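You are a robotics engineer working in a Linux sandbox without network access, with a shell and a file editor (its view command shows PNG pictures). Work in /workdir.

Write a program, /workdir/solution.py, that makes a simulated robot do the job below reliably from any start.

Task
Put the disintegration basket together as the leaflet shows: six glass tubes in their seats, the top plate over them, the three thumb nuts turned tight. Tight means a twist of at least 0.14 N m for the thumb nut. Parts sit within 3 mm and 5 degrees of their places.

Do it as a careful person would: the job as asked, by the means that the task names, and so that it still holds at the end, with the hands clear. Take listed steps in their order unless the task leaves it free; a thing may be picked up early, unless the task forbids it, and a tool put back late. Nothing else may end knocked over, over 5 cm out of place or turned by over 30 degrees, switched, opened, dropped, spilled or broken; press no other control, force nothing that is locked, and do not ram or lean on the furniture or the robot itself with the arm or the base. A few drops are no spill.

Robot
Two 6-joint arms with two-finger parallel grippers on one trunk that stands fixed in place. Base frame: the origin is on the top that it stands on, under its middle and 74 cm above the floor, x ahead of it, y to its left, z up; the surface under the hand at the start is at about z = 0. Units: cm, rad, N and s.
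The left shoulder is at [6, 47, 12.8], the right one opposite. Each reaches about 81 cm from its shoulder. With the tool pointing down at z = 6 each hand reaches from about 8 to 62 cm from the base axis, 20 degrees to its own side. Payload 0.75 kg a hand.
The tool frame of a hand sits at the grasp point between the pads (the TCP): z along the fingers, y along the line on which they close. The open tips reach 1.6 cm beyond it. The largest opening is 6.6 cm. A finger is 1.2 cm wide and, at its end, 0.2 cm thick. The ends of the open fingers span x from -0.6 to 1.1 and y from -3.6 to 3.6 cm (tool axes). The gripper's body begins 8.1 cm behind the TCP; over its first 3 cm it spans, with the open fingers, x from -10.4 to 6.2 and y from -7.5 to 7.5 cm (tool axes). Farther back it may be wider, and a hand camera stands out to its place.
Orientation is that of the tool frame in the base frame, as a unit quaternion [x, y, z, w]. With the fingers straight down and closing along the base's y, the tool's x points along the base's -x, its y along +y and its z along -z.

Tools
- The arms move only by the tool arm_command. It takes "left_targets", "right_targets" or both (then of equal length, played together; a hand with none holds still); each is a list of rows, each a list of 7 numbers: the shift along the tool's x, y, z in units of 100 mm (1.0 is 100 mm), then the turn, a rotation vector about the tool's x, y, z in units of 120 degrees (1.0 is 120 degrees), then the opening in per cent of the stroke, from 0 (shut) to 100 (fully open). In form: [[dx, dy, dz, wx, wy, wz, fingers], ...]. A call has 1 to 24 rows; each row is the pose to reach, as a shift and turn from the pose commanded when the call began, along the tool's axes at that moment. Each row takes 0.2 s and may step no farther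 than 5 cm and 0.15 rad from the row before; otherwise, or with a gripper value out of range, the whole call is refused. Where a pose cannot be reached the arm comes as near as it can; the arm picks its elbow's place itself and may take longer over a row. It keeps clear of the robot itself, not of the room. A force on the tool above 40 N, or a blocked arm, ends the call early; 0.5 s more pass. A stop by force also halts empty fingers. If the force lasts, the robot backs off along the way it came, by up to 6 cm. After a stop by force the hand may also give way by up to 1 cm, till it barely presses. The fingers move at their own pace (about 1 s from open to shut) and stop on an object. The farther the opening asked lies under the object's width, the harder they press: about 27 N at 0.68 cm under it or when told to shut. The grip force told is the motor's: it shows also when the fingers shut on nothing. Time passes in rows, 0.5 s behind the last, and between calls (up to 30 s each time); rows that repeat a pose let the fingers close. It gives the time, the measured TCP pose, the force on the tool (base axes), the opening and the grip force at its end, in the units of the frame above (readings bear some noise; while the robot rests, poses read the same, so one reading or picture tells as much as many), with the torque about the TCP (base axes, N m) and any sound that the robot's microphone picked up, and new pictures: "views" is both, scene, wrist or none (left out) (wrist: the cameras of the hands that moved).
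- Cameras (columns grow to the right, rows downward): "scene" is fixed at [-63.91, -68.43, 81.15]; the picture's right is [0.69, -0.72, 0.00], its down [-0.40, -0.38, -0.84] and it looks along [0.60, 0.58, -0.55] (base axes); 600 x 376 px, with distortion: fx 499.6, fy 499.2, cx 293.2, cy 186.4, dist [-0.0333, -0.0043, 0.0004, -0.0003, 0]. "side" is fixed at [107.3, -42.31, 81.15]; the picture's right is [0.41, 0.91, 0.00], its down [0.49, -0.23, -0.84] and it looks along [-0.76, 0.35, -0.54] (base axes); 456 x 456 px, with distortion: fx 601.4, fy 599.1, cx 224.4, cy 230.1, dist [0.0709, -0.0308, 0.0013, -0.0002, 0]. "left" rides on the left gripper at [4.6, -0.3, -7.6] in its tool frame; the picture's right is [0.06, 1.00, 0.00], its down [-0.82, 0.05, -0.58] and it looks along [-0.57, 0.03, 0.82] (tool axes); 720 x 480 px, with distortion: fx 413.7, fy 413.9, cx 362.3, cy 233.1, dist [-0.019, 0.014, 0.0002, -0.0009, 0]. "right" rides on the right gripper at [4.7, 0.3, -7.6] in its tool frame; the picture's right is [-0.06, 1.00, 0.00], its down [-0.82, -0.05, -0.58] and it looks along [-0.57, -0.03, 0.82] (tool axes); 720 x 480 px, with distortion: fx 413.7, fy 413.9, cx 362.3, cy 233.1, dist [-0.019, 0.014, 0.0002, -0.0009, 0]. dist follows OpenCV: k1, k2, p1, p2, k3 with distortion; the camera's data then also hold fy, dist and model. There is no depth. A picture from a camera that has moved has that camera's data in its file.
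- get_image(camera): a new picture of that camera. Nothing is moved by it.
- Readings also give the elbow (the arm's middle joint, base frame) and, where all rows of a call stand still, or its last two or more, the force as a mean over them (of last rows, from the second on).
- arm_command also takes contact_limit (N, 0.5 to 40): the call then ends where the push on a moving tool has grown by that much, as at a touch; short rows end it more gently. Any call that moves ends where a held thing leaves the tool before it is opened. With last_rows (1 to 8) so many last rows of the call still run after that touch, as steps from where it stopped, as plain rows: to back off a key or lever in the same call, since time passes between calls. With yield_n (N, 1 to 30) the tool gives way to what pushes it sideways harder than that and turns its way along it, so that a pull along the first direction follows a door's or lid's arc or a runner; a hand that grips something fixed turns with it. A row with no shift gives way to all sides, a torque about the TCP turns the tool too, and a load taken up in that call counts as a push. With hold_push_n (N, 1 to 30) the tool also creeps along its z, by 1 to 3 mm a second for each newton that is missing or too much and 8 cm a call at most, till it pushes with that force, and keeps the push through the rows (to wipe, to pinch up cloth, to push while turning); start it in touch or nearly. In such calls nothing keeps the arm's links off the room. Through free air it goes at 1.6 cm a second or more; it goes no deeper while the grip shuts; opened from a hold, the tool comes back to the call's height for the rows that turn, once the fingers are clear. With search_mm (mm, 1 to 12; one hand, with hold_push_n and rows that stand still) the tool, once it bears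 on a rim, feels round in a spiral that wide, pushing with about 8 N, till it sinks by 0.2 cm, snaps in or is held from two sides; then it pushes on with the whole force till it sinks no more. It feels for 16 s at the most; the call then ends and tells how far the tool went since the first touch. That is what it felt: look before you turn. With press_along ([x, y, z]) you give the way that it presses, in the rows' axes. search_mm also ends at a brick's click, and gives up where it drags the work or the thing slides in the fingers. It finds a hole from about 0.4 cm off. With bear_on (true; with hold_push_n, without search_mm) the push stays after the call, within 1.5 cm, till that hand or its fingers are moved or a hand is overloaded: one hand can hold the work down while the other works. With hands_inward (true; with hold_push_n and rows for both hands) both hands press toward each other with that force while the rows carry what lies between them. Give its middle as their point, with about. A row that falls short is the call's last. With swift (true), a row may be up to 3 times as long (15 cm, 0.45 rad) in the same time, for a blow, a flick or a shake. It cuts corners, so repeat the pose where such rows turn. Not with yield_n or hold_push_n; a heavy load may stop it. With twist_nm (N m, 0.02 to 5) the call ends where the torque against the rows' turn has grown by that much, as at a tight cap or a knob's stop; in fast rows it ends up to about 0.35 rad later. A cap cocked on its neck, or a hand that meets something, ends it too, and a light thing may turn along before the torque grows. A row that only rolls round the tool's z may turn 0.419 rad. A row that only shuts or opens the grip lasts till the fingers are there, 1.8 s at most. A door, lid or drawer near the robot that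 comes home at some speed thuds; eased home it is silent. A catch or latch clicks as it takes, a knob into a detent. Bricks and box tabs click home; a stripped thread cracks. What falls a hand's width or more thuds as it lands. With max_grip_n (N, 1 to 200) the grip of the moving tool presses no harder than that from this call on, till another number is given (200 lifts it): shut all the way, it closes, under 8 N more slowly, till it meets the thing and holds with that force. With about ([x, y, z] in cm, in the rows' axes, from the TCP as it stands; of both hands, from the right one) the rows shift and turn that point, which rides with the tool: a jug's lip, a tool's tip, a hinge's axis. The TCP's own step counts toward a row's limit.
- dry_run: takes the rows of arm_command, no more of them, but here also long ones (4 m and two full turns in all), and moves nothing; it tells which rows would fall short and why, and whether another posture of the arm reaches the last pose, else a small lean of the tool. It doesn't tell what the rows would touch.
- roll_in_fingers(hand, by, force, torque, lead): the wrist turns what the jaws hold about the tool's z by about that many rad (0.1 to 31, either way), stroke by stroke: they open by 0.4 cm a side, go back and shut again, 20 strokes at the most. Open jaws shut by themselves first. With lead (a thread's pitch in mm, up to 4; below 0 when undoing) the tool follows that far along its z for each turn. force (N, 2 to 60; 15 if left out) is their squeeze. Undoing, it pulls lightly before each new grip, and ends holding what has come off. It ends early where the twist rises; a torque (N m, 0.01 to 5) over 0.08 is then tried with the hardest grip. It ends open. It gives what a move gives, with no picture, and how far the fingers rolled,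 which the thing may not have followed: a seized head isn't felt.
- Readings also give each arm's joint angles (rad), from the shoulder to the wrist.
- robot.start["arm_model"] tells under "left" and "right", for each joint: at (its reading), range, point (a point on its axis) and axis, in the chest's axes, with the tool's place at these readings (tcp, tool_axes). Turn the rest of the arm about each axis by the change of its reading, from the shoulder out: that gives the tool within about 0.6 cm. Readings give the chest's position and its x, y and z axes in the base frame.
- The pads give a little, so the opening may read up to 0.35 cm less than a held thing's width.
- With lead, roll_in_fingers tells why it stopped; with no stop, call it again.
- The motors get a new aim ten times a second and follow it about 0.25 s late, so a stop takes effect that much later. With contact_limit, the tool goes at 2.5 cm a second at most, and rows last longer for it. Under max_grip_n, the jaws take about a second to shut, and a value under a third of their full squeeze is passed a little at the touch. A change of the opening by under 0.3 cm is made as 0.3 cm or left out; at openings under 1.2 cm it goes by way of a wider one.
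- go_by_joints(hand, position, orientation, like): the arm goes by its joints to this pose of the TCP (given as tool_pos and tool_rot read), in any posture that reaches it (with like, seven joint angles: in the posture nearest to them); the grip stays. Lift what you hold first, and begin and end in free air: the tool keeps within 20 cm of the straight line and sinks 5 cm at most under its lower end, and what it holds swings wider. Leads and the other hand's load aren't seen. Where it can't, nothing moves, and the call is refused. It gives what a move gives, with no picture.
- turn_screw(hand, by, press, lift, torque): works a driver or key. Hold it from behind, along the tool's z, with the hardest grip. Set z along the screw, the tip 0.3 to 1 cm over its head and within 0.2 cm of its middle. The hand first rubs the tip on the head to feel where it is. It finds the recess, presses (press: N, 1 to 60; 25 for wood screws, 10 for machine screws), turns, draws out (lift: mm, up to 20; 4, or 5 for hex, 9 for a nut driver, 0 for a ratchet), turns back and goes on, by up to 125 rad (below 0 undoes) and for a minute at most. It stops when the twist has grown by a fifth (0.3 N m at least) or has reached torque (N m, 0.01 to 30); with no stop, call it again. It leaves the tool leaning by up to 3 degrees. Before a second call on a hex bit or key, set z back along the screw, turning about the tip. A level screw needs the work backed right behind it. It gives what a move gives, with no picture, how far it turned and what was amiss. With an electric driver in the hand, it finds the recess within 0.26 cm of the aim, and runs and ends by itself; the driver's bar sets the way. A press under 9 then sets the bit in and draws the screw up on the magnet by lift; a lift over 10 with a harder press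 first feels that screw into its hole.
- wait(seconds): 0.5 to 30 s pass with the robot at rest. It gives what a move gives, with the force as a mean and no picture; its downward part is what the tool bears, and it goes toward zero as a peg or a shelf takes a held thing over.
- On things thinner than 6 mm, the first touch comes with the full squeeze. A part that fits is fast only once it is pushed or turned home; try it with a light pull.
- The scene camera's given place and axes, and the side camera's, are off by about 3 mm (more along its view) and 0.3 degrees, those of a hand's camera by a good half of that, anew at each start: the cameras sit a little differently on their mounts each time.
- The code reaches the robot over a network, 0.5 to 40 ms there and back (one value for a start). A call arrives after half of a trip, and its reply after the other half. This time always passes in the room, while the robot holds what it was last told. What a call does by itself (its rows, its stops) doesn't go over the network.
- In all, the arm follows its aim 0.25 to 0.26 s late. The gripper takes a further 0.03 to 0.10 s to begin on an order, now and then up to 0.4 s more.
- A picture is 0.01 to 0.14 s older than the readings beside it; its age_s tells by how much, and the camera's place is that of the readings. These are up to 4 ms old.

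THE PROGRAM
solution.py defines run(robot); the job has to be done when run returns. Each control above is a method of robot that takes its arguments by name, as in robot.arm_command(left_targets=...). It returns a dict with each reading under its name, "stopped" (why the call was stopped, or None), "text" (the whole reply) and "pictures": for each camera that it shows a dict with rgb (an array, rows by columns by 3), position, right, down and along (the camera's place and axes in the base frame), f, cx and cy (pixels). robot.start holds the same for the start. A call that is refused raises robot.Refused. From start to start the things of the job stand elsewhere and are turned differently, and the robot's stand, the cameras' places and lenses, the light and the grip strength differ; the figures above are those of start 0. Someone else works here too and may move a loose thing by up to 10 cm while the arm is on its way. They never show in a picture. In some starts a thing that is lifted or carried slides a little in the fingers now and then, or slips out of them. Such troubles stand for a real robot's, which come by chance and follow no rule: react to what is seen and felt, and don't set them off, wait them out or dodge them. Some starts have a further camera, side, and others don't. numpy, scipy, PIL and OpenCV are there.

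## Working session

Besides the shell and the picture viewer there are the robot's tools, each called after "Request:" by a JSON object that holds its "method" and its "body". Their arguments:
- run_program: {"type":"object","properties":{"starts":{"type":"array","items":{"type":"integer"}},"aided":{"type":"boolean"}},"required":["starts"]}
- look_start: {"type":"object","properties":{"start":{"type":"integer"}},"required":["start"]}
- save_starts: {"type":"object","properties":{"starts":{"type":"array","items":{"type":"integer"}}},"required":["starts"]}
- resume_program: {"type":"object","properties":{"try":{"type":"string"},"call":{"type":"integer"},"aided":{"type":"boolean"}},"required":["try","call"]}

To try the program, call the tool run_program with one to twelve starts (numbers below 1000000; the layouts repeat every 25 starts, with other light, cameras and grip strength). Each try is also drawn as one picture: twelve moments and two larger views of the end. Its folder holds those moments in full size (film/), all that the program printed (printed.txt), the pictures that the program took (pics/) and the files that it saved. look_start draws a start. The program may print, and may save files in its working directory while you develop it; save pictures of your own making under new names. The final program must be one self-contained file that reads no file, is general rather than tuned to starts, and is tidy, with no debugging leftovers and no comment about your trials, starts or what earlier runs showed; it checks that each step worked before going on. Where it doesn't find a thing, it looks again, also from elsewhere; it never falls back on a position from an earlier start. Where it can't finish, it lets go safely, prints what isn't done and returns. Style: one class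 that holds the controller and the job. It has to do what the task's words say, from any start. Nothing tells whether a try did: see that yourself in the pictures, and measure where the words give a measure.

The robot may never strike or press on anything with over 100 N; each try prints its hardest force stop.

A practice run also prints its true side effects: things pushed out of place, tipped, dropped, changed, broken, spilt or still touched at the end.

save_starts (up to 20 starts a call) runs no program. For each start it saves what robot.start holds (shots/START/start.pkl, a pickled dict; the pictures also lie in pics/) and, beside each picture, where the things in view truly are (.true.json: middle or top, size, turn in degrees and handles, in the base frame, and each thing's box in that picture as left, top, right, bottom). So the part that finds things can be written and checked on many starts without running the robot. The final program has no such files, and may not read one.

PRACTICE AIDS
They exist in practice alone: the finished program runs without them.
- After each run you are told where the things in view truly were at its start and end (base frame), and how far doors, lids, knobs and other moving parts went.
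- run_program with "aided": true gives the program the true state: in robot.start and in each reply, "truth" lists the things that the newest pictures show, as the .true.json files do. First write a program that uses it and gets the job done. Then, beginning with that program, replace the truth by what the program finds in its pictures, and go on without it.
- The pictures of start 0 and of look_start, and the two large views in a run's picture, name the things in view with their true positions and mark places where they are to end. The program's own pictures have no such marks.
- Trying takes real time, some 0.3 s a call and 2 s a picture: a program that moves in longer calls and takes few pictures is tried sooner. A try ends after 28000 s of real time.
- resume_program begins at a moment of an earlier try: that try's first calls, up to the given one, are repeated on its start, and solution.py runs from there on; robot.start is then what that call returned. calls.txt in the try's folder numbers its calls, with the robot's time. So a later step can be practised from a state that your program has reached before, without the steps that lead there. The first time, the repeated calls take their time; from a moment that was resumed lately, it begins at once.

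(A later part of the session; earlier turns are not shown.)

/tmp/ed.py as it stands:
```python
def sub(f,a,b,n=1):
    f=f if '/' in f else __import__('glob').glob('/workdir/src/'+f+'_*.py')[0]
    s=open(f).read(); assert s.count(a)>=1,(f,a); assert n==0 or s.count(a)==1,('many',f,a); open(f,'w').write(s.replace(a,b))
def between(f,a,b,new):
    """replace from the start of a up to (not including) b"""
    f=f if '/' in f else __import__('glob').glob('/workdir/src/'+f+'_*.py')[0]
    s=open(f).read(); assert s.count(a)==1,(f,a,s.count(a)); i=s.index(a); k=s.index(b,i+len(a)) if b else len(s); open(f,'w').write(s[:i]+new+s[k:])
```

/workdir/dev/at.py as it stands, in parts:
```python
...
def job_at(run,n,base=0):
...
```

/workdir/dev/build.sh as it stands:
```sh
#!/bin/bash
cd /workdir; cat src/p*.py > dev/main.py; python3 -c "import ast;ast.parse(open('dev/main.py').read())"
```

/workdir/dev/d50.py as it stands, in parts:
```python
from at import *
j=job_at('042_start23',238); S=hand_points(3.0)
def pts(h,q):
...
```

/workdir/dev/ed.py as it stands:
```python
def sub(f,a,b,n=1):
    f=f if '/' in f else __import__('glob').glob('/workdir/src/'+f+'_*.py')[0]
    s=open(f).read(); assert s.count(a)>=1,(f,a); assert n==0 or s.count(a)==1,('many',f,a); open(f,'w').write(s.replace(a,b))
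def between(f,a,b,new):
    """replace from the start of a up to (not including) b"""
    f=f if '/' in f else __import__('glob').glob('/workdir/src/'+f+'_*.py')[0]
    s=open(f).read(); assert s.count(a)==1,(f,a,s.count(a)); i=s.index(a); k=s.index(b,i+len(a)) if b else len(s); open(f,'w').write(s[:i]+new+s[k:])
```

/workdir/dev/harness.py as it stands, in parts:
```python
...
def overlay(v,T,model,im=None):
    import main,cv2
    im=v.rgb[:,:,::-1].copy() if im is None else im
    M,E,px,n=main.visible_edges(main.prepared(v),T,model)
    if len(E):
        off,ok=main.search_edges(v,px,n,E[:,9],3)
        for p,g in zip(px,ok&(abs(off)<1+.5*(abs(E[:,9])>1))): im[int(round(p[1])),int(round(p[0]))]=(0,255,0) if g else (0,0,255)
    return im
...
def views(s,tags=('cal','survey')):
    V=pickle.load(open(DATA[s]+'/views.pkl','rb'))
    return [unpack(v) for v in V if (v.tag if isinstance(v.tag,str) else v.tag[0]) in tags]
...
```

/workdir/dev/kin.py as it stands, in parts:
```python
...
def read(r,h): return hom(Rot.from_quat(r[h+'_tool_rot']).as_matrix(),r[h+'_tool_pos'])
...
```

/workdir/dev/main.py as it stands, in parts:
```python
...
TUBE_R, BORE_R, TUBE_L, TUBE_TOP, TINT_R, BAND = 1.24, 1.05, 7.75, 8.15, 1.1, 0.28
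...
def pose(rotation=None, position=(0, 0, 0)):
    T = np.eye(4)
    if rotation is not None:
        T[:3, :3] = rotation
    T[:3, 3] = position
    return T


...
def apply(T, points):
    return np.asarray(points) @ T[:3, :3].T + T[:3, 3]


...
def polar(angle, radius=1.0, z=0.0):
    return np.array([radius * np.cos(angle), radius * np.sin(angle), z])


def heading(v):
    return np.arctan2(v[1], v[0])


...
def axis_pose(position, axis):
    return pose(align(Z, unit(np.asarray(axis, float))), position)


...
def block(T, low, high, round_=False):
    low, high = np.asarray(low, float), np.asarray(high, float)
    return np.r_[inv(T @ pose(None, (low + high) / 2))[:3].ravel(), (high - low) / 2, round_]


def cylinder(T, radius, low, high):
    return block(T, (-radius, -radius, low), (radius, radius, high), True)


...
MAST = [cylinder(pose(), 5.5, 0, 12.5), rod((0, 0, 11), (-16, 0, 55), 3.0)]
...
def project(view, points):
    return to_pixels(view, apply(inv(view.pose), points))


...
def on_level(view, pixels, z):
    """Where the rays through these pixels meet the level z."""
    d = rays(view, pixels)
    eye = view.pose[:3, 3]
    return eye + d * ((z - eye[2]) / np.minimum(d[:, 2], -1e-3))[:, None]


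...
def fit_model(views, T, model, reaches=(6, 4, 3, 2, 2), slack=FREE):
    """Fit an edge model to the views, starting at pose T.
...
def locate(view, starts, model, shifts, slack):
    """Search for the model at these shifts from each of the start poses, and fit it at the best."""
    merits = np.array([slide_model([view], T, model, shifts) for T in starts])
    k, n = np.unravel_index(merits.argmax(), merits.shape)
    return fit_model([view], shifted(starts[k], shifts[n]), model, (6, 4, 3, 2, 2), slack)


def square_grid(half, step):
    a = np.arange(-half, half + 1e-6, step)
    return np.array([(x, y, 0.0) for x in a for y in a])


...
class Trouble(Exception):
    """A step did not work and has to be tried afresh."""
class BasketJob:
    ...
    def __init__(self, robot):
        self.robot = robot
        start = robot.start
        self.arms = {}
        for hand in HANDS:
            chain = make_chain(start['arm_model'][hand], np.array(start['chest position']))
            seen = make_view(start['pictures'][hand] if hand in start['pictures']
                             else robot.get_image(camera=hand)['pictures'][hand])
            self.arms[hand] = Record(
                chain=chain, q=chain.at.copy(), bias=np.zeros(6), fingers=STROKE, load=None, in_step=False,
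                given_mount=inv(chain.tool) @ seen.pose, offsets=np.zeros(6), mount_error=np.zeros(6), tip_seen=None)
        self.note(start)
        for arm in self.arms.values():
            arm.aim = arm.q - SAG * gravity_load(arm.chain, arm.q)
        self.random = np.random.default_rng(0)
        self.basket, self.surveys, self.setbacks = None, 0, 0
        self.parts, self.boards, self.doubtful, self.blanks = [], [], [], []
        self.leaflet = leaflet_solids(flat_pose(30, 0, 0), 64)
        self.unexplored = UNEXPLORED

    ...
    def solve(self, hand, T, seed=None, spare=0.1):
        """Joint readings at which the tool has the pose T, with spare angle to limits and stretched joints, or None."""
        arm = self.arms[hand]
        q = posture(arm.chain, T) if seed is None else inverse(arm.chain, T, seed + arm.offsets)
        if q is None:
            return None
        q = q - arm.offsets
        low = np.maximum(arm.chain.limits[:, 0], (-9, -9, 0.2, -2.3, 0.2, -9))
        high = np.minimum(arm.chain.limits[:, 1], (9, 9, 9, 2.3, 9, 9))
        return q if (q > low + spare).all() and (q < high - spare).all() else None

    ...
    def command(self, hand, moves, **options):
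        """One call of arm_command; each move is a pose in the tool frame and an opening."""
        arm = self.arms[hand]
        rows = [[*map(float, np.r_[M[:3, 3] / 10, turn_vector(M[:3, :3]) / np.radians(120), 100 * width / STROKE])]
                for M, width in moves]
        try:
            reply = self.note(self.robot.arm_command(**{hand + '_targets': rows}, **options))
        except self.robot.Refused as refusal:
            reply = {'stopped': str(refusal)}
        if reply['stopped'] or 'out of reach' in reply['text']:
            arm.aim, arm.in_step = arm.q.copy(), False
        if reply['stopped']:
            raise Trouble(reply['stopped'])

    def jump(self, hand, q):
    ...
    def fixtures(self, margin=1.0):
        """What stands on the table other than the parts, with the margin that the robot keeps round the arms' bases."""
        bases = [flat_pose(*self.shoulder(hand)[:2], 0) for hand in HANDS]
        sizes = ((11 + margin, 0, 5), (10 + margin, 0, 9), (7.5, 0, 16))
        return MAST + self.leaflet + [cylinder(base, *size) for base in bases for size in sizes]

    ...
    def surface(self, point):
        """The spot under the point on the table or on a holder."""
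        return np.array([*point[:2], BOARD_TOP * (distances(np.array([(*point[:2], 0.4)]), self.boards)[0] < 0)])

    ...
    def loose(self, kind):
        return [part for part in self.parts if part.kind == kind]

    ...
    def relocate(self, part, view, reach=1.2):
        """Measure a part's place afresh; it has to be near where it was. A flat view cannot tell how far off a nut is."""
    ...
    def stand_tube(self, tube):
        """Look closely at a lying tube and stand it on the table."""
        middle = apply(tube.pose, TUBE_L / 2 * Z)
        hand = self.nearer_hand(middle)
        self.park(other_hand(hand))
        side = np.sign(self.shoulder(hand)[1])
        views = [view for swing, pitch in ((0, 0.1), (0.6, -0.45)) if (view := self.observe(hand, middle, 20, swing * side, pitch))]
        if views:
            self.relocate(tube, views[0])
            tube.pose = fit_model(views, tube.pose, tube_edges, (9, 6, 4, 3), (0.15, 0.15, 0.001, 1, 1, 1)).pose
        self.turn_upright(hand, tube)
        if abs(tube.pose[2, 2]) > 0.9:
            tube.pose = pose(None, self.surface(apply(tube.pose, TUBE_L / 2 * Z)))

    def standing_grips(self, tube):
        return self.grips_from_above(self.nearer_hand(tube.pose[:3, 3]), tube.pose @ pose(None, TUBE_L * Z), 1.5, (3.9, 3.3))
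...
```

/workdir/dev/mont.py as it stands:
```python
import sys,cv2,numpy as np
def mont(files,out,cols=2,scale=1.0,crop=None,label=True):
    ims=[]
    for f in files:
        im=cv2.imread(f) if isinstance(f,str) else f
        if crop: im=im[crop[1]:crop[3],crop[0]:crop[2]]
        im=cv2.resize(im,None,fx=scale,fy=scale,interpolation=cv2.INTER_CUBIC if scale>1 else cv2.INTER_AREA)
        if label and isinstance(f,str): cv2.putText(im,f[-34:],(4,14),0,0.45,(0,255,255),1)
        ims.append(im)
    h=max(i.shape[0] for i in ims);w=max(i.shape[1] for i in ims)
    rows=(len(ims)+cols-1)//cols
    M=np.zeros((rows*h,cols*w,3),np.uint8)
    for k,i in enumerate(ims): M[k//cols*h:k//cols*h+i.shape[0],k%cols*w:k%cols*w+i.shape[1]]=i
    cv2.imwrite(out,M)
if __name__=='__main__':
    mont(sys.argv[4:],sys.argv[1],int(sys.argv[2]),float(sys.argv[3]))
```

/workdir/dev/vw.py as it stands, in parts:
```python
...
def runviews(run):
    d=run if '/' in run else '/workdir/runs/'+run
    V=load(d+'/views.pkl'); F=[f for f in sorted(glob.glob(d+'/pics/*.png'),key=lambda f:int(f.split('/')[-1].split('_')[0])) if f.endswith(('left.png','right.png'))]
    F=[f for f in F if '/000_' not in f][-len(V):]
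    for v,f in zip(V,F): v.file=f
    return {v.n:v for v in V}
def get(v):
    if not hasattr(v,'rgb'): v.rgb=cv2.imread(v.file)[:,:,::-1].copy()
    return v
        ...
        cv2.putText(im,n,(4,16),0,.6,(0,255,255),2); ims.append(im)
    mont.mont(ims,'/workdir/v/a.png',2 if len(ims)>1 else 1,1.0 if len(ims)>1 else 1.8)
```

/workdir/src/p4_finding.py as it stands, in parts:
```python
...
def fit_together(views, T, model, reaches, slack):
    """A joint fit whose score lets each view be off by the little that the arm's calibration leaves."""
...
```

```bash
cd /workdir; cat src/p6*.py | sed -n 18,227p
```

```text
    def viewpoint(self, hand, target, distance, yaw, pitch=0.0, angle=0.42):
        """The tool pose that shows target at this distance, angle away from the tool's z."""
        R = downward(yaw, pitch)
        sight = R @ (-np.sin(angle), 0, np.cos(angle))
        return pose(R, np.asarray(target) - distance * sight - R @ self.mount(hand)[:3, 3])

    def observe(self, hand, target, distance, swing=0.0, pitch=0.0, angle=0.42, opening=STROKE):
        """Take a picture of target from as near to the wished viewpoint as there is room; None if there is none."""
        arm = self.arms[hand]
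        opening = None if arm.load else opening
        skin, solids = self.skin(hand, opening), self.obstacles(hand)
        changes = itertools.product((0, 0.5, -0.5, 1.0, -1.0, 1.6, -1.6, 2.4, -2.4), (0, -0.2, 0.2, -0.4, 0.4, -0.65), (0, 3, 7))
        for turned, tipped, farther in sorted(changes, key=lambda c: abs(c[0]) + 2 * abs(c[1]) + 0.25 * c[2]):
            yaw = self.outward(hand, target) + swing + turned
            q = self.solve(hand, self.viewpoint(hand, target, distance + farther, yaw, pitch + tipped, angle), spare=0.15)
            if q is not None and self.room(hand, [q], skin, solids) > 0.7:
                self.travel(hand, q, opening)
                return self.look(hand)
        return None

    # --------------------------------------------------------------------------- calibration

    def calibrate(self):
        """Calibrate both arms on pictures of the frame, again if it has moved meanwhile."""
        for hand in HANDS:
            self.travel(hand, self.home(hand), STROKE)
        for attempt in range(3):
            sightings = []
            for hand in HANDS:
                sightings += self.sight_frame(hand, sightings, 0.25 * attempt)
                self.park(hand)
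            place, misfit = self.adjust_arms(sightings)
            if misfit < 1.3:
                break
        self.basket = Record(kind='basket', pose=place, filled=set(), capped=False, nuts=set(), tight=set())

    def sight_frame(self, hand, earlier, swing):
        """Fitted pictures of the frame from all round."""
        side = np.sign(self.shoulder(hand)[1])
        views, sightings = [], []
        guess = earlier[-1].pose if earlier else None
        for spot in ((20, 0, 1), (20, 8 * side, 1), (20, -8 * side, 1), (12, 0, 1), (28, 0, 1)):
            view = self.observe(hand, spot if guess is None else guess[:3, 3], 30, swing, 0.1)
            fit = view and find_disc(view, 'frame', (2, -24, 40, 24))
            if fit:
                break
        else:
            raise Trouble('the basket frame was not found')
        guess = fit.pose if guess is None else guess
        for turned, pitch, distance in ((0, 0, 23), (1.2, 0, 22), (0.6, -0.35, 24), (0, 0.3, 21), (-0.6, -0.35, 24),
                                        (-1.3, 0, 22), (0, -0.45, 27), (None, 0, 0)):
            if fit:
                thirds = round(wrap(heading(guess[:3, 0]) - heading(fit.pose[:3, 0])) / (2 * np.pi / 3))
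                fit = fit_model([view], fit.pose @ flat_pose(0, 0, 0, thirds * 2 * np.pi / 3), frame_edges, (2, 2))
                spread = inv(fit.information) + np.diag([0.0015] * 3 + [0.03] * 3) ** 2
                sightings.append(Record(hand=hand, q=view.q, pose=fit.pose, seen=inv(view.pose) @ fit.pose,
                                        weight=np.linalg.cholesky(inv(spread)).T))
                views.append(view)
            if turned is not None:
                centre = sightings[-1].pose[:3, 3] * (1, 1, 0) + Z
                view = self.observe(hand, centre, distance, side * turned + swing, pitch, 0.45)
                fit = view and find_disc(view, 'frame', around(centre, 9))
        self.arms[hand].tip_seen = see_fingertips(views)
        return sightings

    def adjust_arms(self, sightings):
        """Find each arm's joint offsets and camera mount that make all sightings agree; gives the frame's pose."""
        guess = sightings[-1].pose
        spread = np.array([0.04, 0.015, 0.015, 0.06, 0.03, 0.05] + [0.003] * 3 + [0.15] * 3)

        def place(x):
            return flat_pose(guess[0, 3] + x[24], guess[1, 3] + x[25], 0, heading(guess[:3, 0]) + x[26])

        def misfit(x):
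            out = []
            for k, (hand, arm) in enumerate(self.arms.items()):
                errors = x[12 * k:12 * k + 12]
                mount = arm.given_mount @ nudge(errors[6:])
                for s in sightings:
                    if s.hand == hand:
                        seen = forward(arm.chain, s.q + errors[:6])[0] @ mount @ s.seen
                        out.append(s.weight @ difference(inv(seen) @ place(x), np.eye(4)))
                out.append(errors / spread)
                if arm.tip_seen is not None:
                    out.append((apply(mount, arm.tip_seen) - (PAD_X, 0, TIP)) / 0.01)
            return np.concatenate(out)

        scale = np.r_[spread, spread, 1, 1, 0.05]
        x = least_squares(misfit, np.zeros(27), x_scale=scale, max_nfev=5).x
        result = least_squares(misfit, x, x_scale=scale, loss='soft_l1', f_scale=2.0, max_nfev=5)
        for k, arm in enumerate(self.arms.values()):
            arm.offsets, arm.mount_error = result.x[12 * k:12 * k + 6], result.x[12 * k + 6:12 * k + 12]
        return place(result.x), np.sqrt(np.mean(result.fun ** 2))


    # ------------------------------------------------------------------- where the parts are

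    def surface(self, point):
        """The spot under the point on the table or on a holder."""
        return np.array([*point[:2], BOARD_TOP * (distances(np.array([(*point[:2], 0.4)]), self.boards)[0] < 0)])

    def stood_up(self, T):
        """The pose set level on its surface if it is nearly so."""
        return pose(align(T[:3, 2], Z) @ T[:3, :3], self.surface(T[:3, 3])) if T[2, 2] > 0.993 else T

    def loose(self, kind):
        return [part for part in self.parts if part.kind == kind]

    def forget(self, part):
        self.parts = [other for other in self.parts if other is not part]

    def survey(self):
        """Look over the whole table and list the loose parts anew."""
        again, self.surveys = self.surveys > 0, self.surveys + 1
        self.unexplored, self.parts, views = UNEXPLORED, [], []
        for hand in HANDS:
            self.park(hand)
        for hand in HANDS:
            side, off = np.sign(self.shoulder(hand)[1]), self.random.uniform(-2, 2, 3) * (1, 1, 0) * again
            views += [view for x, y, swing in SURVEY if (view := self.observe(hand, off + (x, y * side, 2), 32, swing * side, 0.15))]
            self.park(hand)
        foot = find_leaflet(views)
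        self.leaflet = self.leaflet if foot is None else leaflet_solids(foot, LEAFLET_WIDTH + 5)
        self.boards = find_holders(views)
        self.parts = [self.basket]
        if again:
            self.find_basket()
        discs = [cylinder(self.basket.pose, DISC_R, 0, 13)]
        for view in views if not self.basket.capped else ():
            fit = find_disc(view, 'plate', around(on_level(view, view.centre, 1)[0], 13), 0.5)
            if fit and distances(fit.pose[None, :3, 3], discs)[0] > 2:
                self.parts.append(Record(kind='plate', pose=fit.pose))
                discs.append(cylinder(fit.pose, DISC_R, -1, 10))
                break
        if len(self.basket.filled) < 6:
            self.parts += [Record(kind='tube', pose=self.stood_up(T)) for T in find_tubes(views, TABLE_AREA, self.fixtures(0) + discs)]
        taken = self.fixtures(0) + discs + [solid for tube in self.loose('tube') for solid in part_solids(tube)]
        spots = [(merit - 0.1 * sum(norm(spot[:2] - blank[:2]) < 1.5 for blank in self.blanks), spot)
                 for spot, merit in nut_candidates(views, TABLE_AREA)
                 if distances(np.array([spot + 1.4 * Z]), taken + [peg for peg in self.boards if peg[15]])[0] > 0.8]
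        nuts = [Record(kind='nut', pose=pose(None, self.surface(spot)), merit=merit, expected=None)
                for merit, spot in sorted(spots, key=lambda pair: -pair[0])]
        missing = 3 - len(self.basket.nuts)
        self.parts += nuts[:missing]
        self.doubtful, self.unexplored = [nut for nut in nuts[missing:missing + 5] if nut.merit > 0.2], []

    def find_basket(self):
        """Find the basket afresh, and see which of its seats and studs are taken."""
        basket, views = self.basket, []
        centre = basket.pose[:3, 3] + 4 * Z
        hand = self.nearer_hand(centre)
        for swing in (0, 0.9, -0.9):
            view = self.observe(hand, centre, 30, swing, 0.1)
            for reach, step, yaws in ((2.0, 0.1, range(-30, 31, 5)), (11, 0.2, range(-60, 61, 5))) if view and not views else ():
                fit = locate(view, [basket.pose @ flat_pose(0, 0, 0, yaw) for yaw in np.radians(yaws)], model_of(basket),
                             square_grid(reach, step), SLACK['basket'])
                if fit.score > 0.6:
                    basket.pose, views = fit.pose, [view]
                    break
        if not views:
            raise Trouble('the basket was not found')
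        views = [view for swing in (0.5, -0.8) if (view := self.observe(hand, basket.pose[:3, 3] + 6 * Z, 22, swing, 0.2))] or views
        self.relocate(basket, views[-1])
        shows, taken, places = ((nut_on_stud, basket.nuts, {0, 1, 2} - basket.tight) if basket.capped
                                else (tube_in_seat, basket.filled, range(6)))
        for place in places:
            seen = {shows(view, basket, place) for view in views}
            if True in seen:
                taken.add(place)
            elif False in seen:
                taken.discard(place)
        self.park(hand)

    def relocate(self, part, view, reach=1.2):
        """Measure a part's place afresh; it has to be near where it was. A flat view cannot tell how far off a nut is."""
        load = self.arms[view.hand].load
        yaws = (0, 0.08, -0.08) if part.kind in ('basket', 'plate') else (0,)
        shifts, sight = square_grid(reach, 0.08), unit((view.pose - part.pose)[:3, 3])
        if part.kind == 'nut' and sight[2] < 0.6:
            shifts = shifts @ align(Z, sight).T
        view = beside(view, load) if load else view
        fit = locate(view, [part.pose @ flat_pose(0, 0, 0, yaw) for yaw in yaws], model_of(part), shifts, SLACK[part.kind])
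        if fit.score < 0.5 or fit.count < 30:
            raise Trouble(f'the {part.kind} is not where it was')
        part.pose = fit.pose
        if part is self.basket and part.capped:
            T = fit_model([view], fit.pose, model_of(part), (4, 3, 2, 2), (0.02, 0.02, 0.2, 1, 1, 0.2)).pose
            part.pose = flat_pose(*apply(T, TUBE_TOP * Z) - TUBE_TOP * Z, heading(T[:3, 0]))
        return fit

    def see_load(self, view):
        """Measure how the part lies in the fingers; it may have slid along their pads."""
        arm = self.arms[view.hand]
        load = arm.load
        if abs(arm.opening - load.width) > 0.25:
            raise Trouble(f'the {load.kind} has slipped out')
        slack = {'tube': (0.05, 0.05, 0.001, 0.3, 0.3, 0.1), 'nut': (0.01, 0.01, 0.001, 0.3, 0.3, 0.02), 'plate': FREE}[load.kind]
        across, along = square_grid(0.32, 0.04) @ view.tool[:3, :3].T, square_grid(1.0, 0.08) @ view.tool[:3, [0, 2, 1]].T
        tilts = [0.0] if load.kind == 'nut' else np.arange(-0.3, 0.31, 0.03)
        tilted = [view.tool @ pose(turn(tilt * Y), 1.2 * Z) @ pose(None, -1.2 * Z) @ load.held for tilt in tilts]
        fit = locate(view, [view.tool @ load.held], model_of(load), across, slack)
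        for shifts, enough in ((across, 0.8), (along, 0.62)):
            if fit.score < enough:
                slid = locate(view, tilted, model_of(load), shifts, slack)
                fit = slid if slid.score * slid.count > (fit.score + 0.1) * fit.count else fit
        if fit.score < 0.45:
            raise Trouble(f'the {load.kind} is not seen in the fingers')
        load.held = inv(view.tool) @ fit.pose
        return fit
```

```bash
cd /workdir; grep -n "^def " src/p4_finding.py; sed -n '/^def tube_axis/,$p' src/p4_finding.py | head -120
```

```text
8:def grid_points(area, step, z=0.0):
13:def top_down(view, z, area, step):
20:def steepness(view, points):
26:def mosaic(views, z, area, step, measure):
37:def match_edges(field, E, step):
49:def ring_mean(image, inner, outer, step):
55:def peaks(merits, area, step, spacing, least, most):
64:def turned_edges(E, yaw):
68:def find_leaflet(views, step=0.2):
86:def blueness(image, seen):
91:def roughness(image, _):
95:def rectangle_edges(length, width):
100:def find_holders(views, step=0.2):
119:def nut_candidates(views, area, step=0.125):
127:def find_disc(view, kind, area, z=0.0, step=0.125):
145:def tube_candidates(view, area, step=0.125):
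164:def best_views(views, T, model, most):
173:def fit_together(views, T, model, reaches, slack):
182:def tube_axis(T, count=7):
186:def find_tubes(views, area, barred=()):
214:def collar_glint(view, T):
225:def knurl_merit(view, T, shifts):
237:def fit_lying_nut(views, spot, expected, shifts):
252:def fit_nut(views, spot, expected=None, reach=1.8):
267:def tube_in_seat(view, basket, seat):
276:def nut_on_stud(view, basket, stud):
def tube_axis(T, count=7):
    return apply(T, np.outer(np.linspace(0, TUBE_L, count), Z))


def find_tubes(views, area, barred=()):
    """The poses of the loose tubes within area and outside the barred solids."""
    candidates = [(value + (T[2, 2] > 0.5), T, view) for view in views for value, T in tube_candidates(view, area)]
    found = []
    for _, T, view in sorted(candidates, key=lambda c: -c[0]):
        standing = T[2, 2] > 0.5
        others = [fit.pose for fit in found]
        mark = apply(T, (TUBE_L if standing else TUBE_L / 2) * Z)
        scale = view.focal[0] / norm(mark - view.pose[:3, 3])
        if distances(mark[None], barred)[0] < 0.3 or any(
                norm(project(view, tube_axis(O, 15)) - project(view, mark), axis=1).min() < 0.8 * scale
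                for O in others if not standing or O[2, 2] > 0.9):
            continue
        centre = pose(None, TUBE_L / 2 * Z)
        across = unit(T[:3, :3].T @ np.cross(Z, T[:3, 2]))
        tilts = [T] if standing else [T @ centre @ pose(turn(a * across)) @ inv(centre) for a in (0, 0.3, -0.3)]
        slack = [0.03, 0.03, 0.001, 1, 1, 0.5] if standing else [0.15, 0.15, 0.001, 1, 1, 1]
        fit = max((fit_model([view], start, tube_edges, (8, 5, 3, 2), slack) for start in tilts), key=lambda f: f.score)
        if fit.score < 0.5:
            continue
        fit = fit_together(best_views(views, fit.pose, tube_edges, 4), fit.pose, tube_edges, (9, 6, 4, 3), slack)
        axis = tube_axis(fit.pose)
        if fit.score > 0.66 and -0.6 < axis[:, 2].min() < 4 and all(
                norm(axis[:, None] - tube_axis(O, 15), axis=2).min() > 1.7 for O in others):
            found.append(fit)
    return [fit.pose for fit in found]


def collar_glint(view, T):
    """How much the brightness varies round the collar of a nut on its side, if that is where the collar is."""
    eye = apply(inv(T), view.pose[:3, 3])
    E = rim_edges(0.15 * Z, COLLAR_R, 48)
    E = E[(near_side(E, eye) > 0.4) & ~behind(E, eye, 0 * Z, NUT_R + 0.1, COLLAR_H, NUT_H)]
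    if len(E) <= 8:
        return 0.0
    brightness = sample(view.layers, project(view, apply(T, E[:, :3])))[:, 0]
    return np.log((np.percentile(brightness, 90) + 20) / (np.percentile(brightness, 25) + 20))


def knurl_merit(view, T, shifts):
    """How well the grain of the picture matches the stripes on the side of a nut, at each of these shifts from pose T."""
    if 'grain' not in prepared(view).slopes:
        gx, gy = (cv2.Sobel(view.layers[..., 0], cv2.CV_32F, *d) / 8 for d in ((1, 0), (0, 1)))
        scale = view.free / (gx * gx + gy * gy + 25)
        view.slopes['grain'] = blur(cv2.merge([(gx * gx - gy * gy) * scale, 2 * gx * gy * scale]), 1.5)
    M, E, _, normals = visible_edges(view, T, knurl_edges)
    pixels = to_pixels(view, apply(M, E[:, :3])[None] + (shifts @ view.pose[:3, :3])[:, None])
    x, y = normals.T
    return (sample(view.slopes['grain'], pixels, 0) * np.c_[x * x - y * y, 2 * x * y]).sum((1, 2)) / max(len(E), 20)


def fit_lying_nut(views, spot, expected, shifts):
    """The best fit of a nut on its side; expected is the likely direction of its axis."""
    middle, slack, fits = (COLLAR_H + NUT_H) / 2, (0.05, 0.05, 0.001, 0.1, 0.1, 0.1), []
    lying = [axis_pose(spot + NUT_R * Z - polar(a, middle), polar(a)) for a in np.radians(np.arange(0, 180, 7.5))]
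    merits = np.array([sum(knurl_merit(view, T, shifts) for view in views) for T in lying])
    k, n = np.unravel_index(merits.argmax(), merits.shape)
    for flip in (np.eye(4), pose(turn(np.pi * X), 2 * middle * Z)):
        T = shifted(lying[k], shifts[n]) @ flip
        each = [locate(view, [T], nut_edges, square_grid(0.36, 0.04), slack) for view in views]
        score, glint = np.mean([(fit.score, collar_glint(view, fit.pose)) for view, fit in zip(views, each)], axis=0)
        fits.append(Record(pose=fit_model(views, T, nut_edges, (5, 3, 2), slack).pose, score=score,
                           merit=score + 0.5 * glint + (0 if expected is None else T[:3, 2] @ expected)))
    return max(fits, key=lambda fit: fit.merit)


def fit_nut(views, spot, expected=None, reach=1.8):
    """The best fit of a nut near spot, which lies on the surface that bears it, or None.

    The nut may be upright, upside down or on its side.
    """
    shifts, fits = square_grid(reach, 0.07), []
    for T in (axis_pose(spot, Z), axis_pose(spot + NUT_H * Z, -Z)):
        start = shifted(T, shifts[slide_model(views[:1], T, nut_edges, shifts).argmax()])
        fits.append(fit_together(views, start, nut_edges, (6, 4, 3, 2), [0.01, 0.01, 0.001, 0.3, 0.3, 0.3]))
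    fit = fits[0] if fits[0].score > fits[1].score + 0.1 else fits[1]
    if fit.score < 0.75:
        fit = max(fit, fit_lying_nut(views, spot, expected, square_grid(reach, 0.12)), key=lambda fit: fit.score)
    return fit if fit.score > 0.58 else None


def tube_in_seat(view, basket, seat):
    """Whether the view shows a tube's mouth over this seat, by its outline or its green; None if it is out of sight."""
    top = seat_pose(basket, seat) @ pose(None, TUBE_L * Z)
    fit = locate(view, [top], lambda eye: mouth_edges(0 * Z, eye, 40), square_grid(0.2, 0.05), (0.01, 0.01, 0.001, 0.2, 0.2, 0.2))
    rings = apply(top, [rim_edges(0 * Z, radius, 40)[:, :3] for radius in ((TUBE_R + BORE_R) / 2, 0.75, 1.5)])
    on, inside, outside = np.median(sample(view.layers, project(view, rings))[..., 1], axis=1)
    return bool(fit.score > 0.76 or on - (inside + outside) / 2 > 4) if fit.count >= 45 else None


def nut_on_stud(view, basket, stud):
    """Whether the view shows a nut on this stud, at any height of its thread; None if the stud is out of sight."""
    fit = locate(view, [stud_pose(basket, stud)], nut_edges, np.outer(np.arange(0, 0.7, 0.05), Z), (0.02, 0.02, 0.001, 0.03, 0.03, 0.2))
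    return bool(fit.score > 0.66) if fit.count >= 30 else None
```

```bash
cd /workdir/dev; cat > d51.py <<'E'
from at import *
from vw import *
import mont
run='042_start23'; V=runviews(run); ims=[]
print(sorted(k for k in V if 230<k<470))
for n,ck in ((235,232),(310,308),(312,308),(382,380),(384,380),(467,463)):
    n=min(k for k in V if k>=n)
    v=get(V[n]); j=job_at(run,ck); t=min(j.loose('tube'),key=lambda t:t.pose[0,3])
    im=v.rgb[:,:,::-1].copy(); overlay(v,t.pose,tube_edges,im)
    print(n,t.pose[:3,3],t.pose[:3,2],'eye',v.pose[:3,3])
    c=project(v,apply(t.pose,3.9*Z)).astype(int); x=int(np.clip(c[0]-150,0,420)); y=int(np.clip(c[1]-120,0,240))
    im=cv2.resize(im[y:y+240,x:x+300],None,fx=2,fy=2); cv2.putText(im,str(n),(4,16),0,.6,(0,255,255),2); ims.append(im)
mont.mont(ims,'/workdir/v/a.png',3,1.0)
E
python3 d51.py
```

```text
[232, 235, 237, 239, 255, 261, 263, 265, 267, 269, 271, 273, 275, 277, 280, 282, 284, 286, 288, 290, 292, 294, 296, 299, 301, 303, 305, 307, 310, 312, 314, 316, 320, 324, 333, 335, 337, 339, 341, 343, 345, 347, 349, 352, 354, 356, 358, 360, 362, 364, 366, 368, 371, 373, 375, 377, 379, 382, 384, 386, 394, 410, 416, 418, 420, 422, 424, 426, 428, 430, 432, 435, 437, 439, 441, 443, 445, 447, 449, 451, 454, 456, 458, 460, 462, 465, 467, 469]
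235 [-8.31 22.17  1.5 ] [-0.01  1.   -0.03] eye [-5.08 31.16 20.36]
310 [-8.66 22.27  0.32] [0.06 0.98 0.21] eye [-5.07 31.28 20.05]
312 [-8.66 22.27  0.32] [0.06 0.98 0.21] eye [-8.41 41.4  14.06]
382 [-9.09 22.12  0.32] [0.09 0.98 0.18] eye [-5.34 31.04 19.85]
384 [-9.09 22.12  0.32] [0.09 0.98 0.18] eye [-8.67 41.24 13.91]
467 [-9.03 22.08  0.56] [ 0.04  1.   -0.  ] eye [-8.82 41.24 13.5 ]
```

View /workdir/v/a.png

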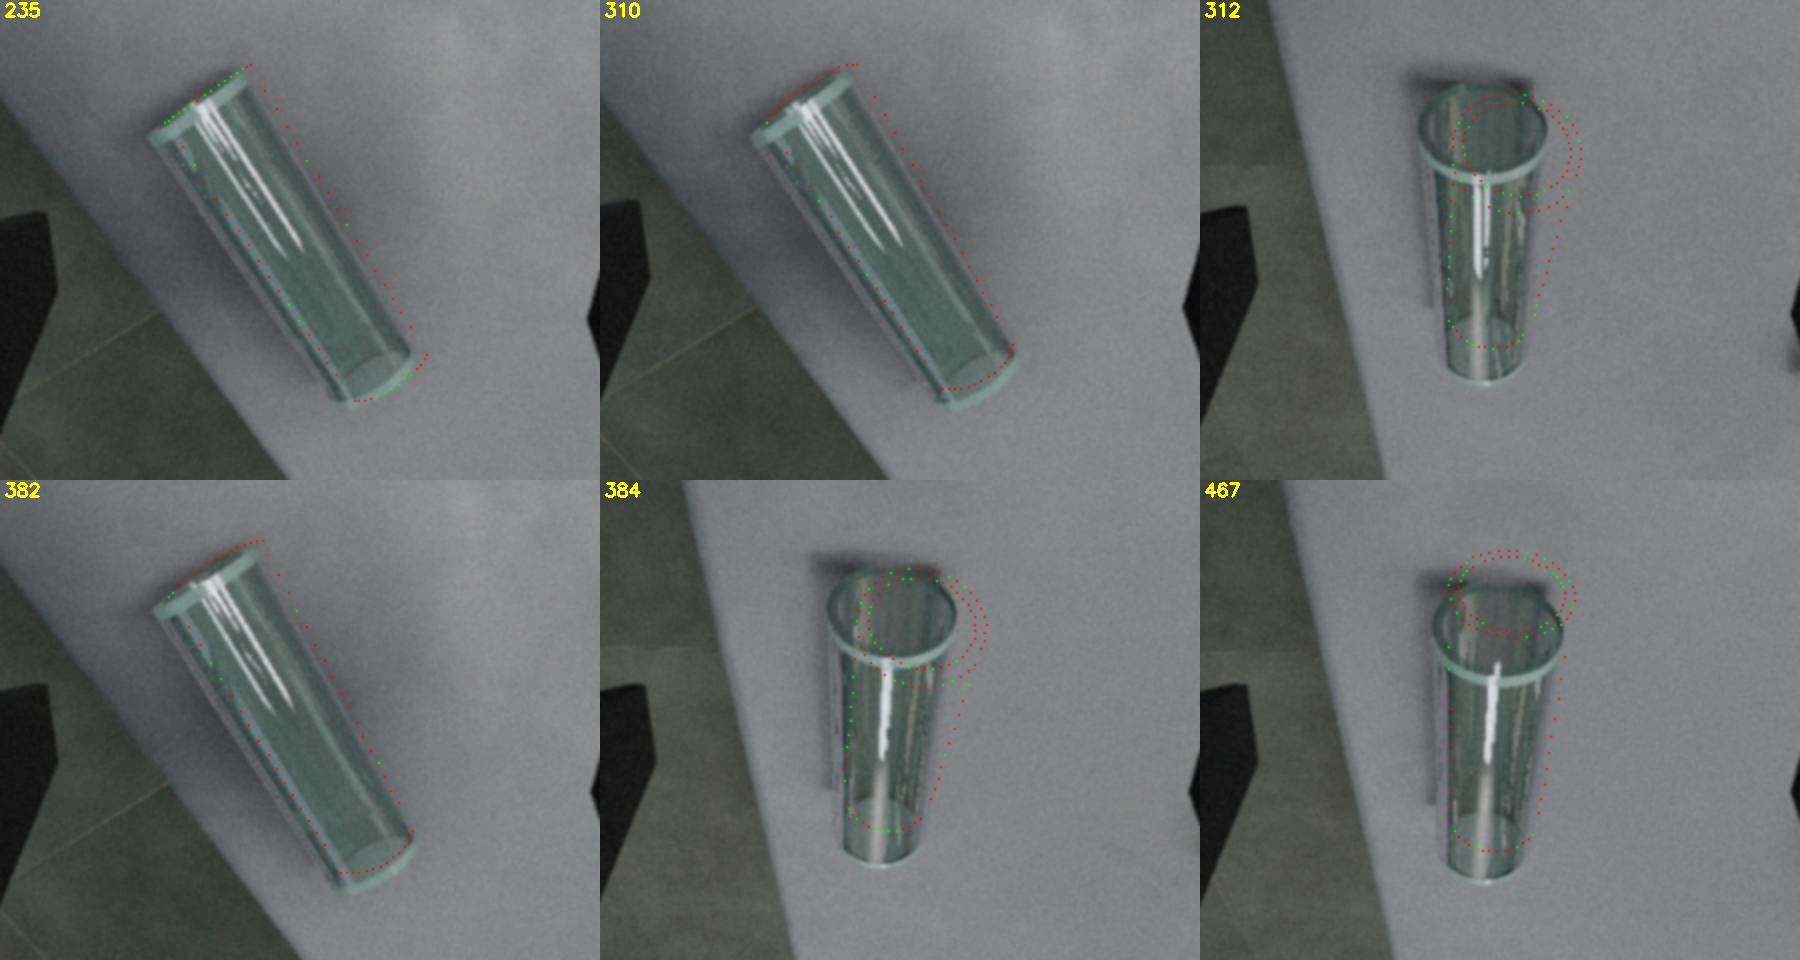

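```bash
cd /workdir/dev; sed -n '/^def best_views/,/^def tube_axis/p' ../src/p4_finding.py; python3 - <<'E'
from ed import *
sub('p8','''        if views:
            self.relocate(tube, views[0])
            tube.pose = fit_model(views, tube.pose, tube_edges, (9, 6, 4, 3), (0.15, 0.15, 0.001, 1, 1, 1)).pose
''','''        if views:
            way = polar(heading(tube.pose[:3, 2]))
            level = axis_pose(self.surface(middle) + TUBE_R * Z - TUBE_L / 2 * way, way)
            fit = max((fit_lying_tube(views, T) for T in (tube.pose, level)), key=lambda fit: fit.score)
            if fit.score < 0.5:
                raise Trouble('the tube is not where it was')
            tube.pose = fit.pose
''')
sub('/workdir/src/p4_finding.py','''def collar_glint(view, T):''','''def fit_lying_tube(views, T):
    """The fit of a tube that lies near pose T."""
    start = locate(views[0], [T], tube_edges, square_grid(1.2, 0.08), (0.02, 0.02, 0.001, 0.3, 0.3, 0.1)).pose
    return fit_together(views, start, tube_edges, (9, 6, 4, 3), (0.15, 0.15, 0.001, 1, 1, 1))


def collar_glint(view, T):''')
E
./build.sh; cat > d52.py <<'E'
from at import *
from vw import *
import sys
for d in sorted(glob.glob('/workdir/runs/04[012]_start*')):
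    run=d.split('/')[-1]; T=open(d+'/trace.txt').read().split('\n'); V=None
    for i,l in enumerate(T):
        if ' stand_tube' in l and 'TROUBLE' not in l:
            n=int(l[1:].split()[0]); nx=[x for x in T[i+1:i+4] if ' take' in x]
            if not nx: continue
            m=int(nx[0][1:].split()[0]); V=V or runviews(run); views=[get(V[k]) for k in sorted(V) if n<k<=m]
            if not views: continue
            j=job_at(run,n); c=on_level(views[0],views[0].centre,1.2)[0]
            tr=[t for t in views[0].truth if t['name']=='basket tube']
            sight=views[0].pose[:3,:3]@(0,0,1)
            lying=[t for t in j.loose('tube') if t.pose[2,2]<.9]
            tube=min(lying,key=lambda t:norm(project(views[0],apply(t.pose,3.9*Z))-(362,330)))
            middle=apply(tube.pose,TUBE_L/2*Z); way=polar(heading(tube.pose[:3,2]))
            level=axis_pose(j.surface(middle)+TUBE_R*Z-TUBE_L/2*way,way)
            t=min(tr,key=lambda t:norm(t['centre']-middle)); out=[]
            for S in (tube.pose,level):
                f=fit_lying_tube(views,S); out.append('%.2f err %s tilt %.0f'%(f.score,apply(f.pose,TUBE_L/2*Z)-t['centre'],np.degrees(np.arccos(abs(f.pose[2,2])))))
            print(run,n,len(views),'true tilt',t['tilt'],' | '.join(out))
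            for v in views: [v.__dict__.pop(k,0) for k in ('rgb','layers','free','slopes')]
E
python3 d52.py
```

```text
def best_views(views, T, model, most):
    """The views that show the most of a model from the nearest."""
    def worth(view):
        M, E, _, _ = visible_edges(prepared(view), T, model)
        share = len(E) / max(len(model(inv(M)[:3, 3])), 1)
        return (share > 0.7 and M[2, 3] > 3) * share * (0.2 + steepness(view, T[:3, 3])) / norm(M[:3, 3])
    return [view for value, view in sorted(((worth(v), v) for v in views), key=lambda pair: -pair[0])[:most] if value > 0]


def fit_together(views, T, model, reaches, slack):
    """A joint fit whose score lets each view be off by the little that the arm's calibration leaves."""
    fit = fit_model(views, T, model, reaches, slack)
    each = [fit_model([view], fit.pose, model, (4, 2, 2), [0.01] * 3 + [0.08] * 3) for view in views]
    fit.scores = sorted((one.score for one in each), reverse=True)
    fit.score = np.mean(fit.scores[:3]) if each else 0.0
    return fit


def tube_axis(T, count=7):
040_start0 76 2 true tilt 81 0.84 err [-0.03 -0.09  0.03] tilt 82 | 0.81 err [-0.11 -0.1   0.02] tilt 82
040_start10 258 2 true tilt 90 0.90 err [ 0.03 -0.15  0.03] tilt 90 | 0.91 err [ 0.02 -0.15  0.03] tilt 90
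040_start14 76 2 true tilt 90 0.80 err [0.52 0.11 0.05] tilt 88 | 0.81 err [0.52 0.11 0.04] tilt 88
040_start14 326 2 true tilt 103 0.49 err [ 0.51  0.02 -0.5 ] tilt 77 | 0.46 err [ 0.36 -0.11 -0.91] tilt 84
040_start14 382 2 true tilt 103 0.77 err [0.55 0.14 0.03] tilt 78 | 0.51 err [ 0.4  -0.07 -0.75] tilt 83
040_start14 455 2 true tilt 102 0.65 err [ 0.41  0.07 -0.07] tilt 82 | 0.55 err [ 0.33 -0.12 -0.8 ] tilt 83
040_start14 480 2 true tilt 79 0.81 err [0.53 0.17 0.12] tilt 79 | 0.86 err [ 0.55  0.15 -0.  ] tilt 81
040_start14 647 2 true tilt 90 0.90 err [ 0.52  0.07 -0.13] tilt 89 | 0.89 err [ 0.52  0.07 -0.13] tilt 89
040_start5 262 2 true tilt 90 0.87 err [0.52 0.13 0.15] tilt 89 | 0.86 err [0.52 0.13 0.15] tilt 89
040_start8 235 2 true tilt 90 0.81 err [0.02 0.17 0.  ] tilt 89 | 0.81 err [-0.05  0.17 -0.08] tilt 89
040_start8 298 2 true tilt 90 0.82 err [-0.19  0.08  0.01] tilt 90 | 0.81 err [-0.19  0.07  0.01] tilt 90
041_start1 172 2 true tilt 90 0.84 err [-0.38 -0.1  -0.05] tilt 88 | 0.83 err [-0.38 -0.1  -0.05] tilt 88
041_start1 231 2 true tilt 90 0.75 err [-0.63  0.12  0.15] tilt 90 | 0.77 err [-0.65  0.1   0.02] tilt 90
041_start1 281 2 true tilt 90 0.71 err [-0.34 -0.06 -0.12] tilt 89 | 0.80 err [-0.34 -0.05 -0.02] tilt 87
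041_start1 334 2 true tilt 83 0.86 err [-0.45  0.02 -0.05] tilt 82 | 0.78 err [-0.46  0.07  0.06] tilt 84
041_start10 262 2 true tilt 90 0.89 err [-0.01 -0.18  0.06] tilt 90 | 0.88 err [-0.   -0.19  0.07] tilt 90
041_start14 76 2 true tilt 90 0.94 err [ 0.49  0.15 -0.13] tilt 88 | 0.90 err [ 0.49  0.15 -0.13] tilt 88
041_start14 305 2 true tilt 90 0.82 err [ 0.46  0.15 -0.01] tilt 89 | 0.86 err [ 0.46  0.15 -0.01] tilt 89
041_start15 205 2 true tilt 90 0.83 err [-0.1   0.11  0.04] tilt 88 | 0.84 err [-0.09  0.11  0.04] tilt 88
041_start15 259 2 true tilt 90 0.87 err [0.19 0.1  0.09] tilt 89 | 0.88 err [0.19 0.1  0.09] tilt 89
041_start15 336 2 true tilt 91 0.66 err [-0.12  0.13  0.11] tilt 89 | 0.67 err [-0.08  0.15  0.1 ] tilt 87
041_start17 211 2 true tilt 90 0.89 err [1.1  0.14 0.21] tilt 88 | 0.87 err [1.1  0.14 0.2 ] tilt 88
041_start17 267 2 true tilt 90 0.93 err [1.1  0.05 0.13] tilt 89 | 0.92 err [1.1  0.04 0.12] tilt 90
041_start17 325 2 true tilt 66 0.85 err [0.97 0.09 0.18] tilt 67 | 0.49 err [ 1.58 -0.35 -1.43] tilt 72
041_start22 327 2 true tilt 90 0.76 err [ 0.19  0.03 -0.06] tilt 89 | 0.72 err [0.18 0.01 0.01] tilt 88
041_start22 391 2 true tilt 90 0.80 err [0.12 0.01 0.07] tilt 90 | 0.80 err [0.12 0.01 0.07] tilt 90
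041_start4 76 2 true tilt 80 0.91 err [-0.34 -0.13 -0.  ] tilt 81 | 0.90 err [-0.34 -0.13  0.  ] tilt 81
041_start4 266 2 true tilt 90 0.86 err [-0.36 -0.09 -0.08] tilt 89 | 0.84 err [-0.36 -0.1  -0.08] tilt 89
041_start6 250 2 true tilt 90 0.87 err [-0.27 -0.24  0.16] tilt 90 | 0.85 err [-0.27 -0.24  0.17] tilt 90
041_start6 305 2 true tilt 90 0.88 err [-0.2  -0.25 -0.04] tilt 88 | 0.90 err [-0.2  -0.26 -0.04] tilt 88
042_start11 231 2 true tilt 90 0.86 err [-0.2   0.03  0.02] tilt 89 | 0.84 err [-0.2   0.04  0.03] tilt 89
042_start11 287 2 true tilt 90 0.81 err [-0.07 -0.02 -0.01] tilt 90 | 0.80 err [-0.08 -0.02 -0.01] tilt 90
042_start12 251 2 true tilt 90 0.63 err [-0.75  0.23  0.46] tilt 89 | 0.63 err [-0.75  0.23  0.45] tilt 89
042_start12 318 2 true tilt 90 0.66 err [-1.03 -0.11  0.29] tilt 88 | 0.67 err [-1.02 -0.11  0.32] tilt 89
042_start2 232 2 true tilt 90 0.80 err [ 0.81 -0.15  0.16] tilt 88 | 0.78 err [ 0.81 -0.15  0.16] tilt 88
042_start2 285 2 true tilt 90 0.73 err [ 0.83 -0.16  0.11] tilt 88 | 0.70 err [ 0.83 -0.17  0.11] tilt 88
042_start20 426 2 true tilt 90 0.89 err [-0.2  -0.3  -0.06] tilt 89 | 0.88 err [-0.2  -0.31 -0.06] tilt 89
042_start20 512 2 true tilt 90 0.80 err [-0.26 -0.03  0.1 ] tilt 89 | 0.87 err [-0.24 -0.07  0.02] tilt 90
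042_start23 232 2 true tilt 90 0.74 err [ 0.27 -0.3   0.18] tilt 89 | 0.76 err [ 0.26 -0.3   0.19] tilt 88
042_start23 308 2 true tilt 90 0.56 err [ 0.21 -0.89 -0.28] tilt 76 | 0.73 err [ 0.27 -0.32  0.13] tilt 89
042_start23 380 2 true tilt 90 0.59 err [ 0.1  -0.94 -0.46] tilt 79 | 0.72 err [ 0.28 -0.32  0.18] tilt 90
042_start23 463 2 true tilt 90 0.56 err [ 0.06 -0.27 -0.83] tilt 86 | 0.71 err [ 0.29 -0.3   0.22] tilt 90
042_start23 519 2 true tilt 90 0.77 err [ 0.28 -0.33  0.22] tilt 89 | 0.78 err [ 0.28 -0.33  0.23] tilt 89
042_start23 588 2 true tilt 90 0.77 err [ 0.31 -0.17 -0.05] tilt 84 | 0.78 err [ 0.31 -0.21 -0.1 ] tilt 85
042_start24 76 2 true tilt 90 0.85 err [ 0.45  0.11 -0.09] tilt 89 | 0.86 err [ 0.44  0.12 -0.07] tilt 89
042_start24 309 2 true tilt 90 0.84 err [ 0.42  0.18 -0.04] tilt 89 | 0.83 err [ 0.42  0.18 -0.05] tilt 89
042_start31 277 2 true tilt 90 0.87 err [-0.13 -0.28 -0.07] tilt 88 | 0.80 err [-0.13 -0.3  -0.05] tilt 88
042_start31 329 2 true tilt 90 0.90 err [-0.35 -0.13  0.16] tilt 90 | 0.88 err [-0.35 -0.13  0.17] tilt 90
042_start40 236 2 true tilt 90 0.81 err [-0.03 -0.07 -0.  ] tilt 88 | 0.80 err [-0.04 -0.07 -0.  ] tilt 88
042_start40 257 2 true tilt 90 0.78 err [-0.02  0.04  0.04] tilt 89 | 0.82 err [0.02 0.05 0.03] tilt 88
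042_start40 316 2 true tilt 90 0.86 err [ 0.18 -0.    0.03] tilt 90 | 0.85 err [ 0.18 -0.01  0.03] tilt 90
042_start40 375 2 true tilt 90 0.81 err [-0.01 -0.2  -0.03] tilt 90 | 0.80 err [-0.01 -0.2  -0.04] tilt 90
042_start9 302 2 true tilt 90 0.79 err [-0.21  0.14 -0.03] tilt 87 | 0.78 err [-0.21  0.14 -0.03] tilt 87
042_start9 365 2 true tilt 90 0.76 err [-0.27  0.13 -0.07] tilt 90 | 0.85 err [-0.28  0.12  0.01] tilt 88
```

```bash
cd /workdir/dev; python3 - <<'E'
from ed import *
sub('p5','''            reply = {'stopped': str(refusal)}
        if reply['stopped'] or 'out of reach' in reply['text']:
            arm.aim, arm.in_step = arm.q.copy(), False
        if reply['stopped']:
            raise Trouble(reply['stopped'])
''','''            reply = {'stopped': str(refusal), 'text': ''}
        if short := 'out of reach' in reply['text']:
            arm.barred.append(arm.q)
        if short or reply['stopped']:
            arm.aim, arm.in_step = arm.q.copy(), False
            raise Trouble(reply['stopped'] or 'the arm does not get there')
''')
sub('p5',"load=None, in_step=False,","load=None, in_step=False, barred=[],")
sub('p5','''        q = q - arm.offsets
        low =''','''        q = q - arm.offsets
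        if seed is None and any(np.abs(q - barred).max() < 0.3 for barred in arm.barred):
            return None
        low =''')
sub('p5','''        return MAST + self.leaflet + [cylinder(base, *size) for base in bases for size in sizes]''',
'''        backs = [block(base, (-8.2, -8.2, 0), (-4, 8.2, 13.3)) for base in bases]
        return MAST + self.leaflet + backs + [cylinder(base, *size) for base in bases for size in sizes]''')
E
./build.sh; grep -n "def restore" -A14 harness.py; python3 - <<'E'
import re
s=open('/workdir/dev/harness.py').read()
print('barred' in s)
E
```

```text
37:def restore(cls,R,path):
38-    j=cls.__new__(cls); d,extra=pickle.load(open(path,'rb')); j.__dict__.update(d); j.robot=R
39-    return j,extra
40-def overlay(v,T,model,im=None):
41-    import main,cv2
42-    im=v.rgb[:,:,::-1].copy() if im is None else im
43-    M,E,px,n=main.visible_edges(main.prepared(v),T,model)
44-    if len(E):
45-        off,ok=main.search_edges(v,px,n,E[:,9],3)
46-        for p,g in zip(px,ok&(abs(off)<1+.5*(abs(E[:,9])>1))): im[int(round(p[1])),int(round(p[0]))]=(0,255,0) if g else (0,0,255)
47-    return im
48-def pack(v):
49-    import cv2
50-    v=slimview(v); v.png=cv2.imencode('.png',v.rgb)[1]; del v.rgb; return v
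51-def unpack(v):
False
```

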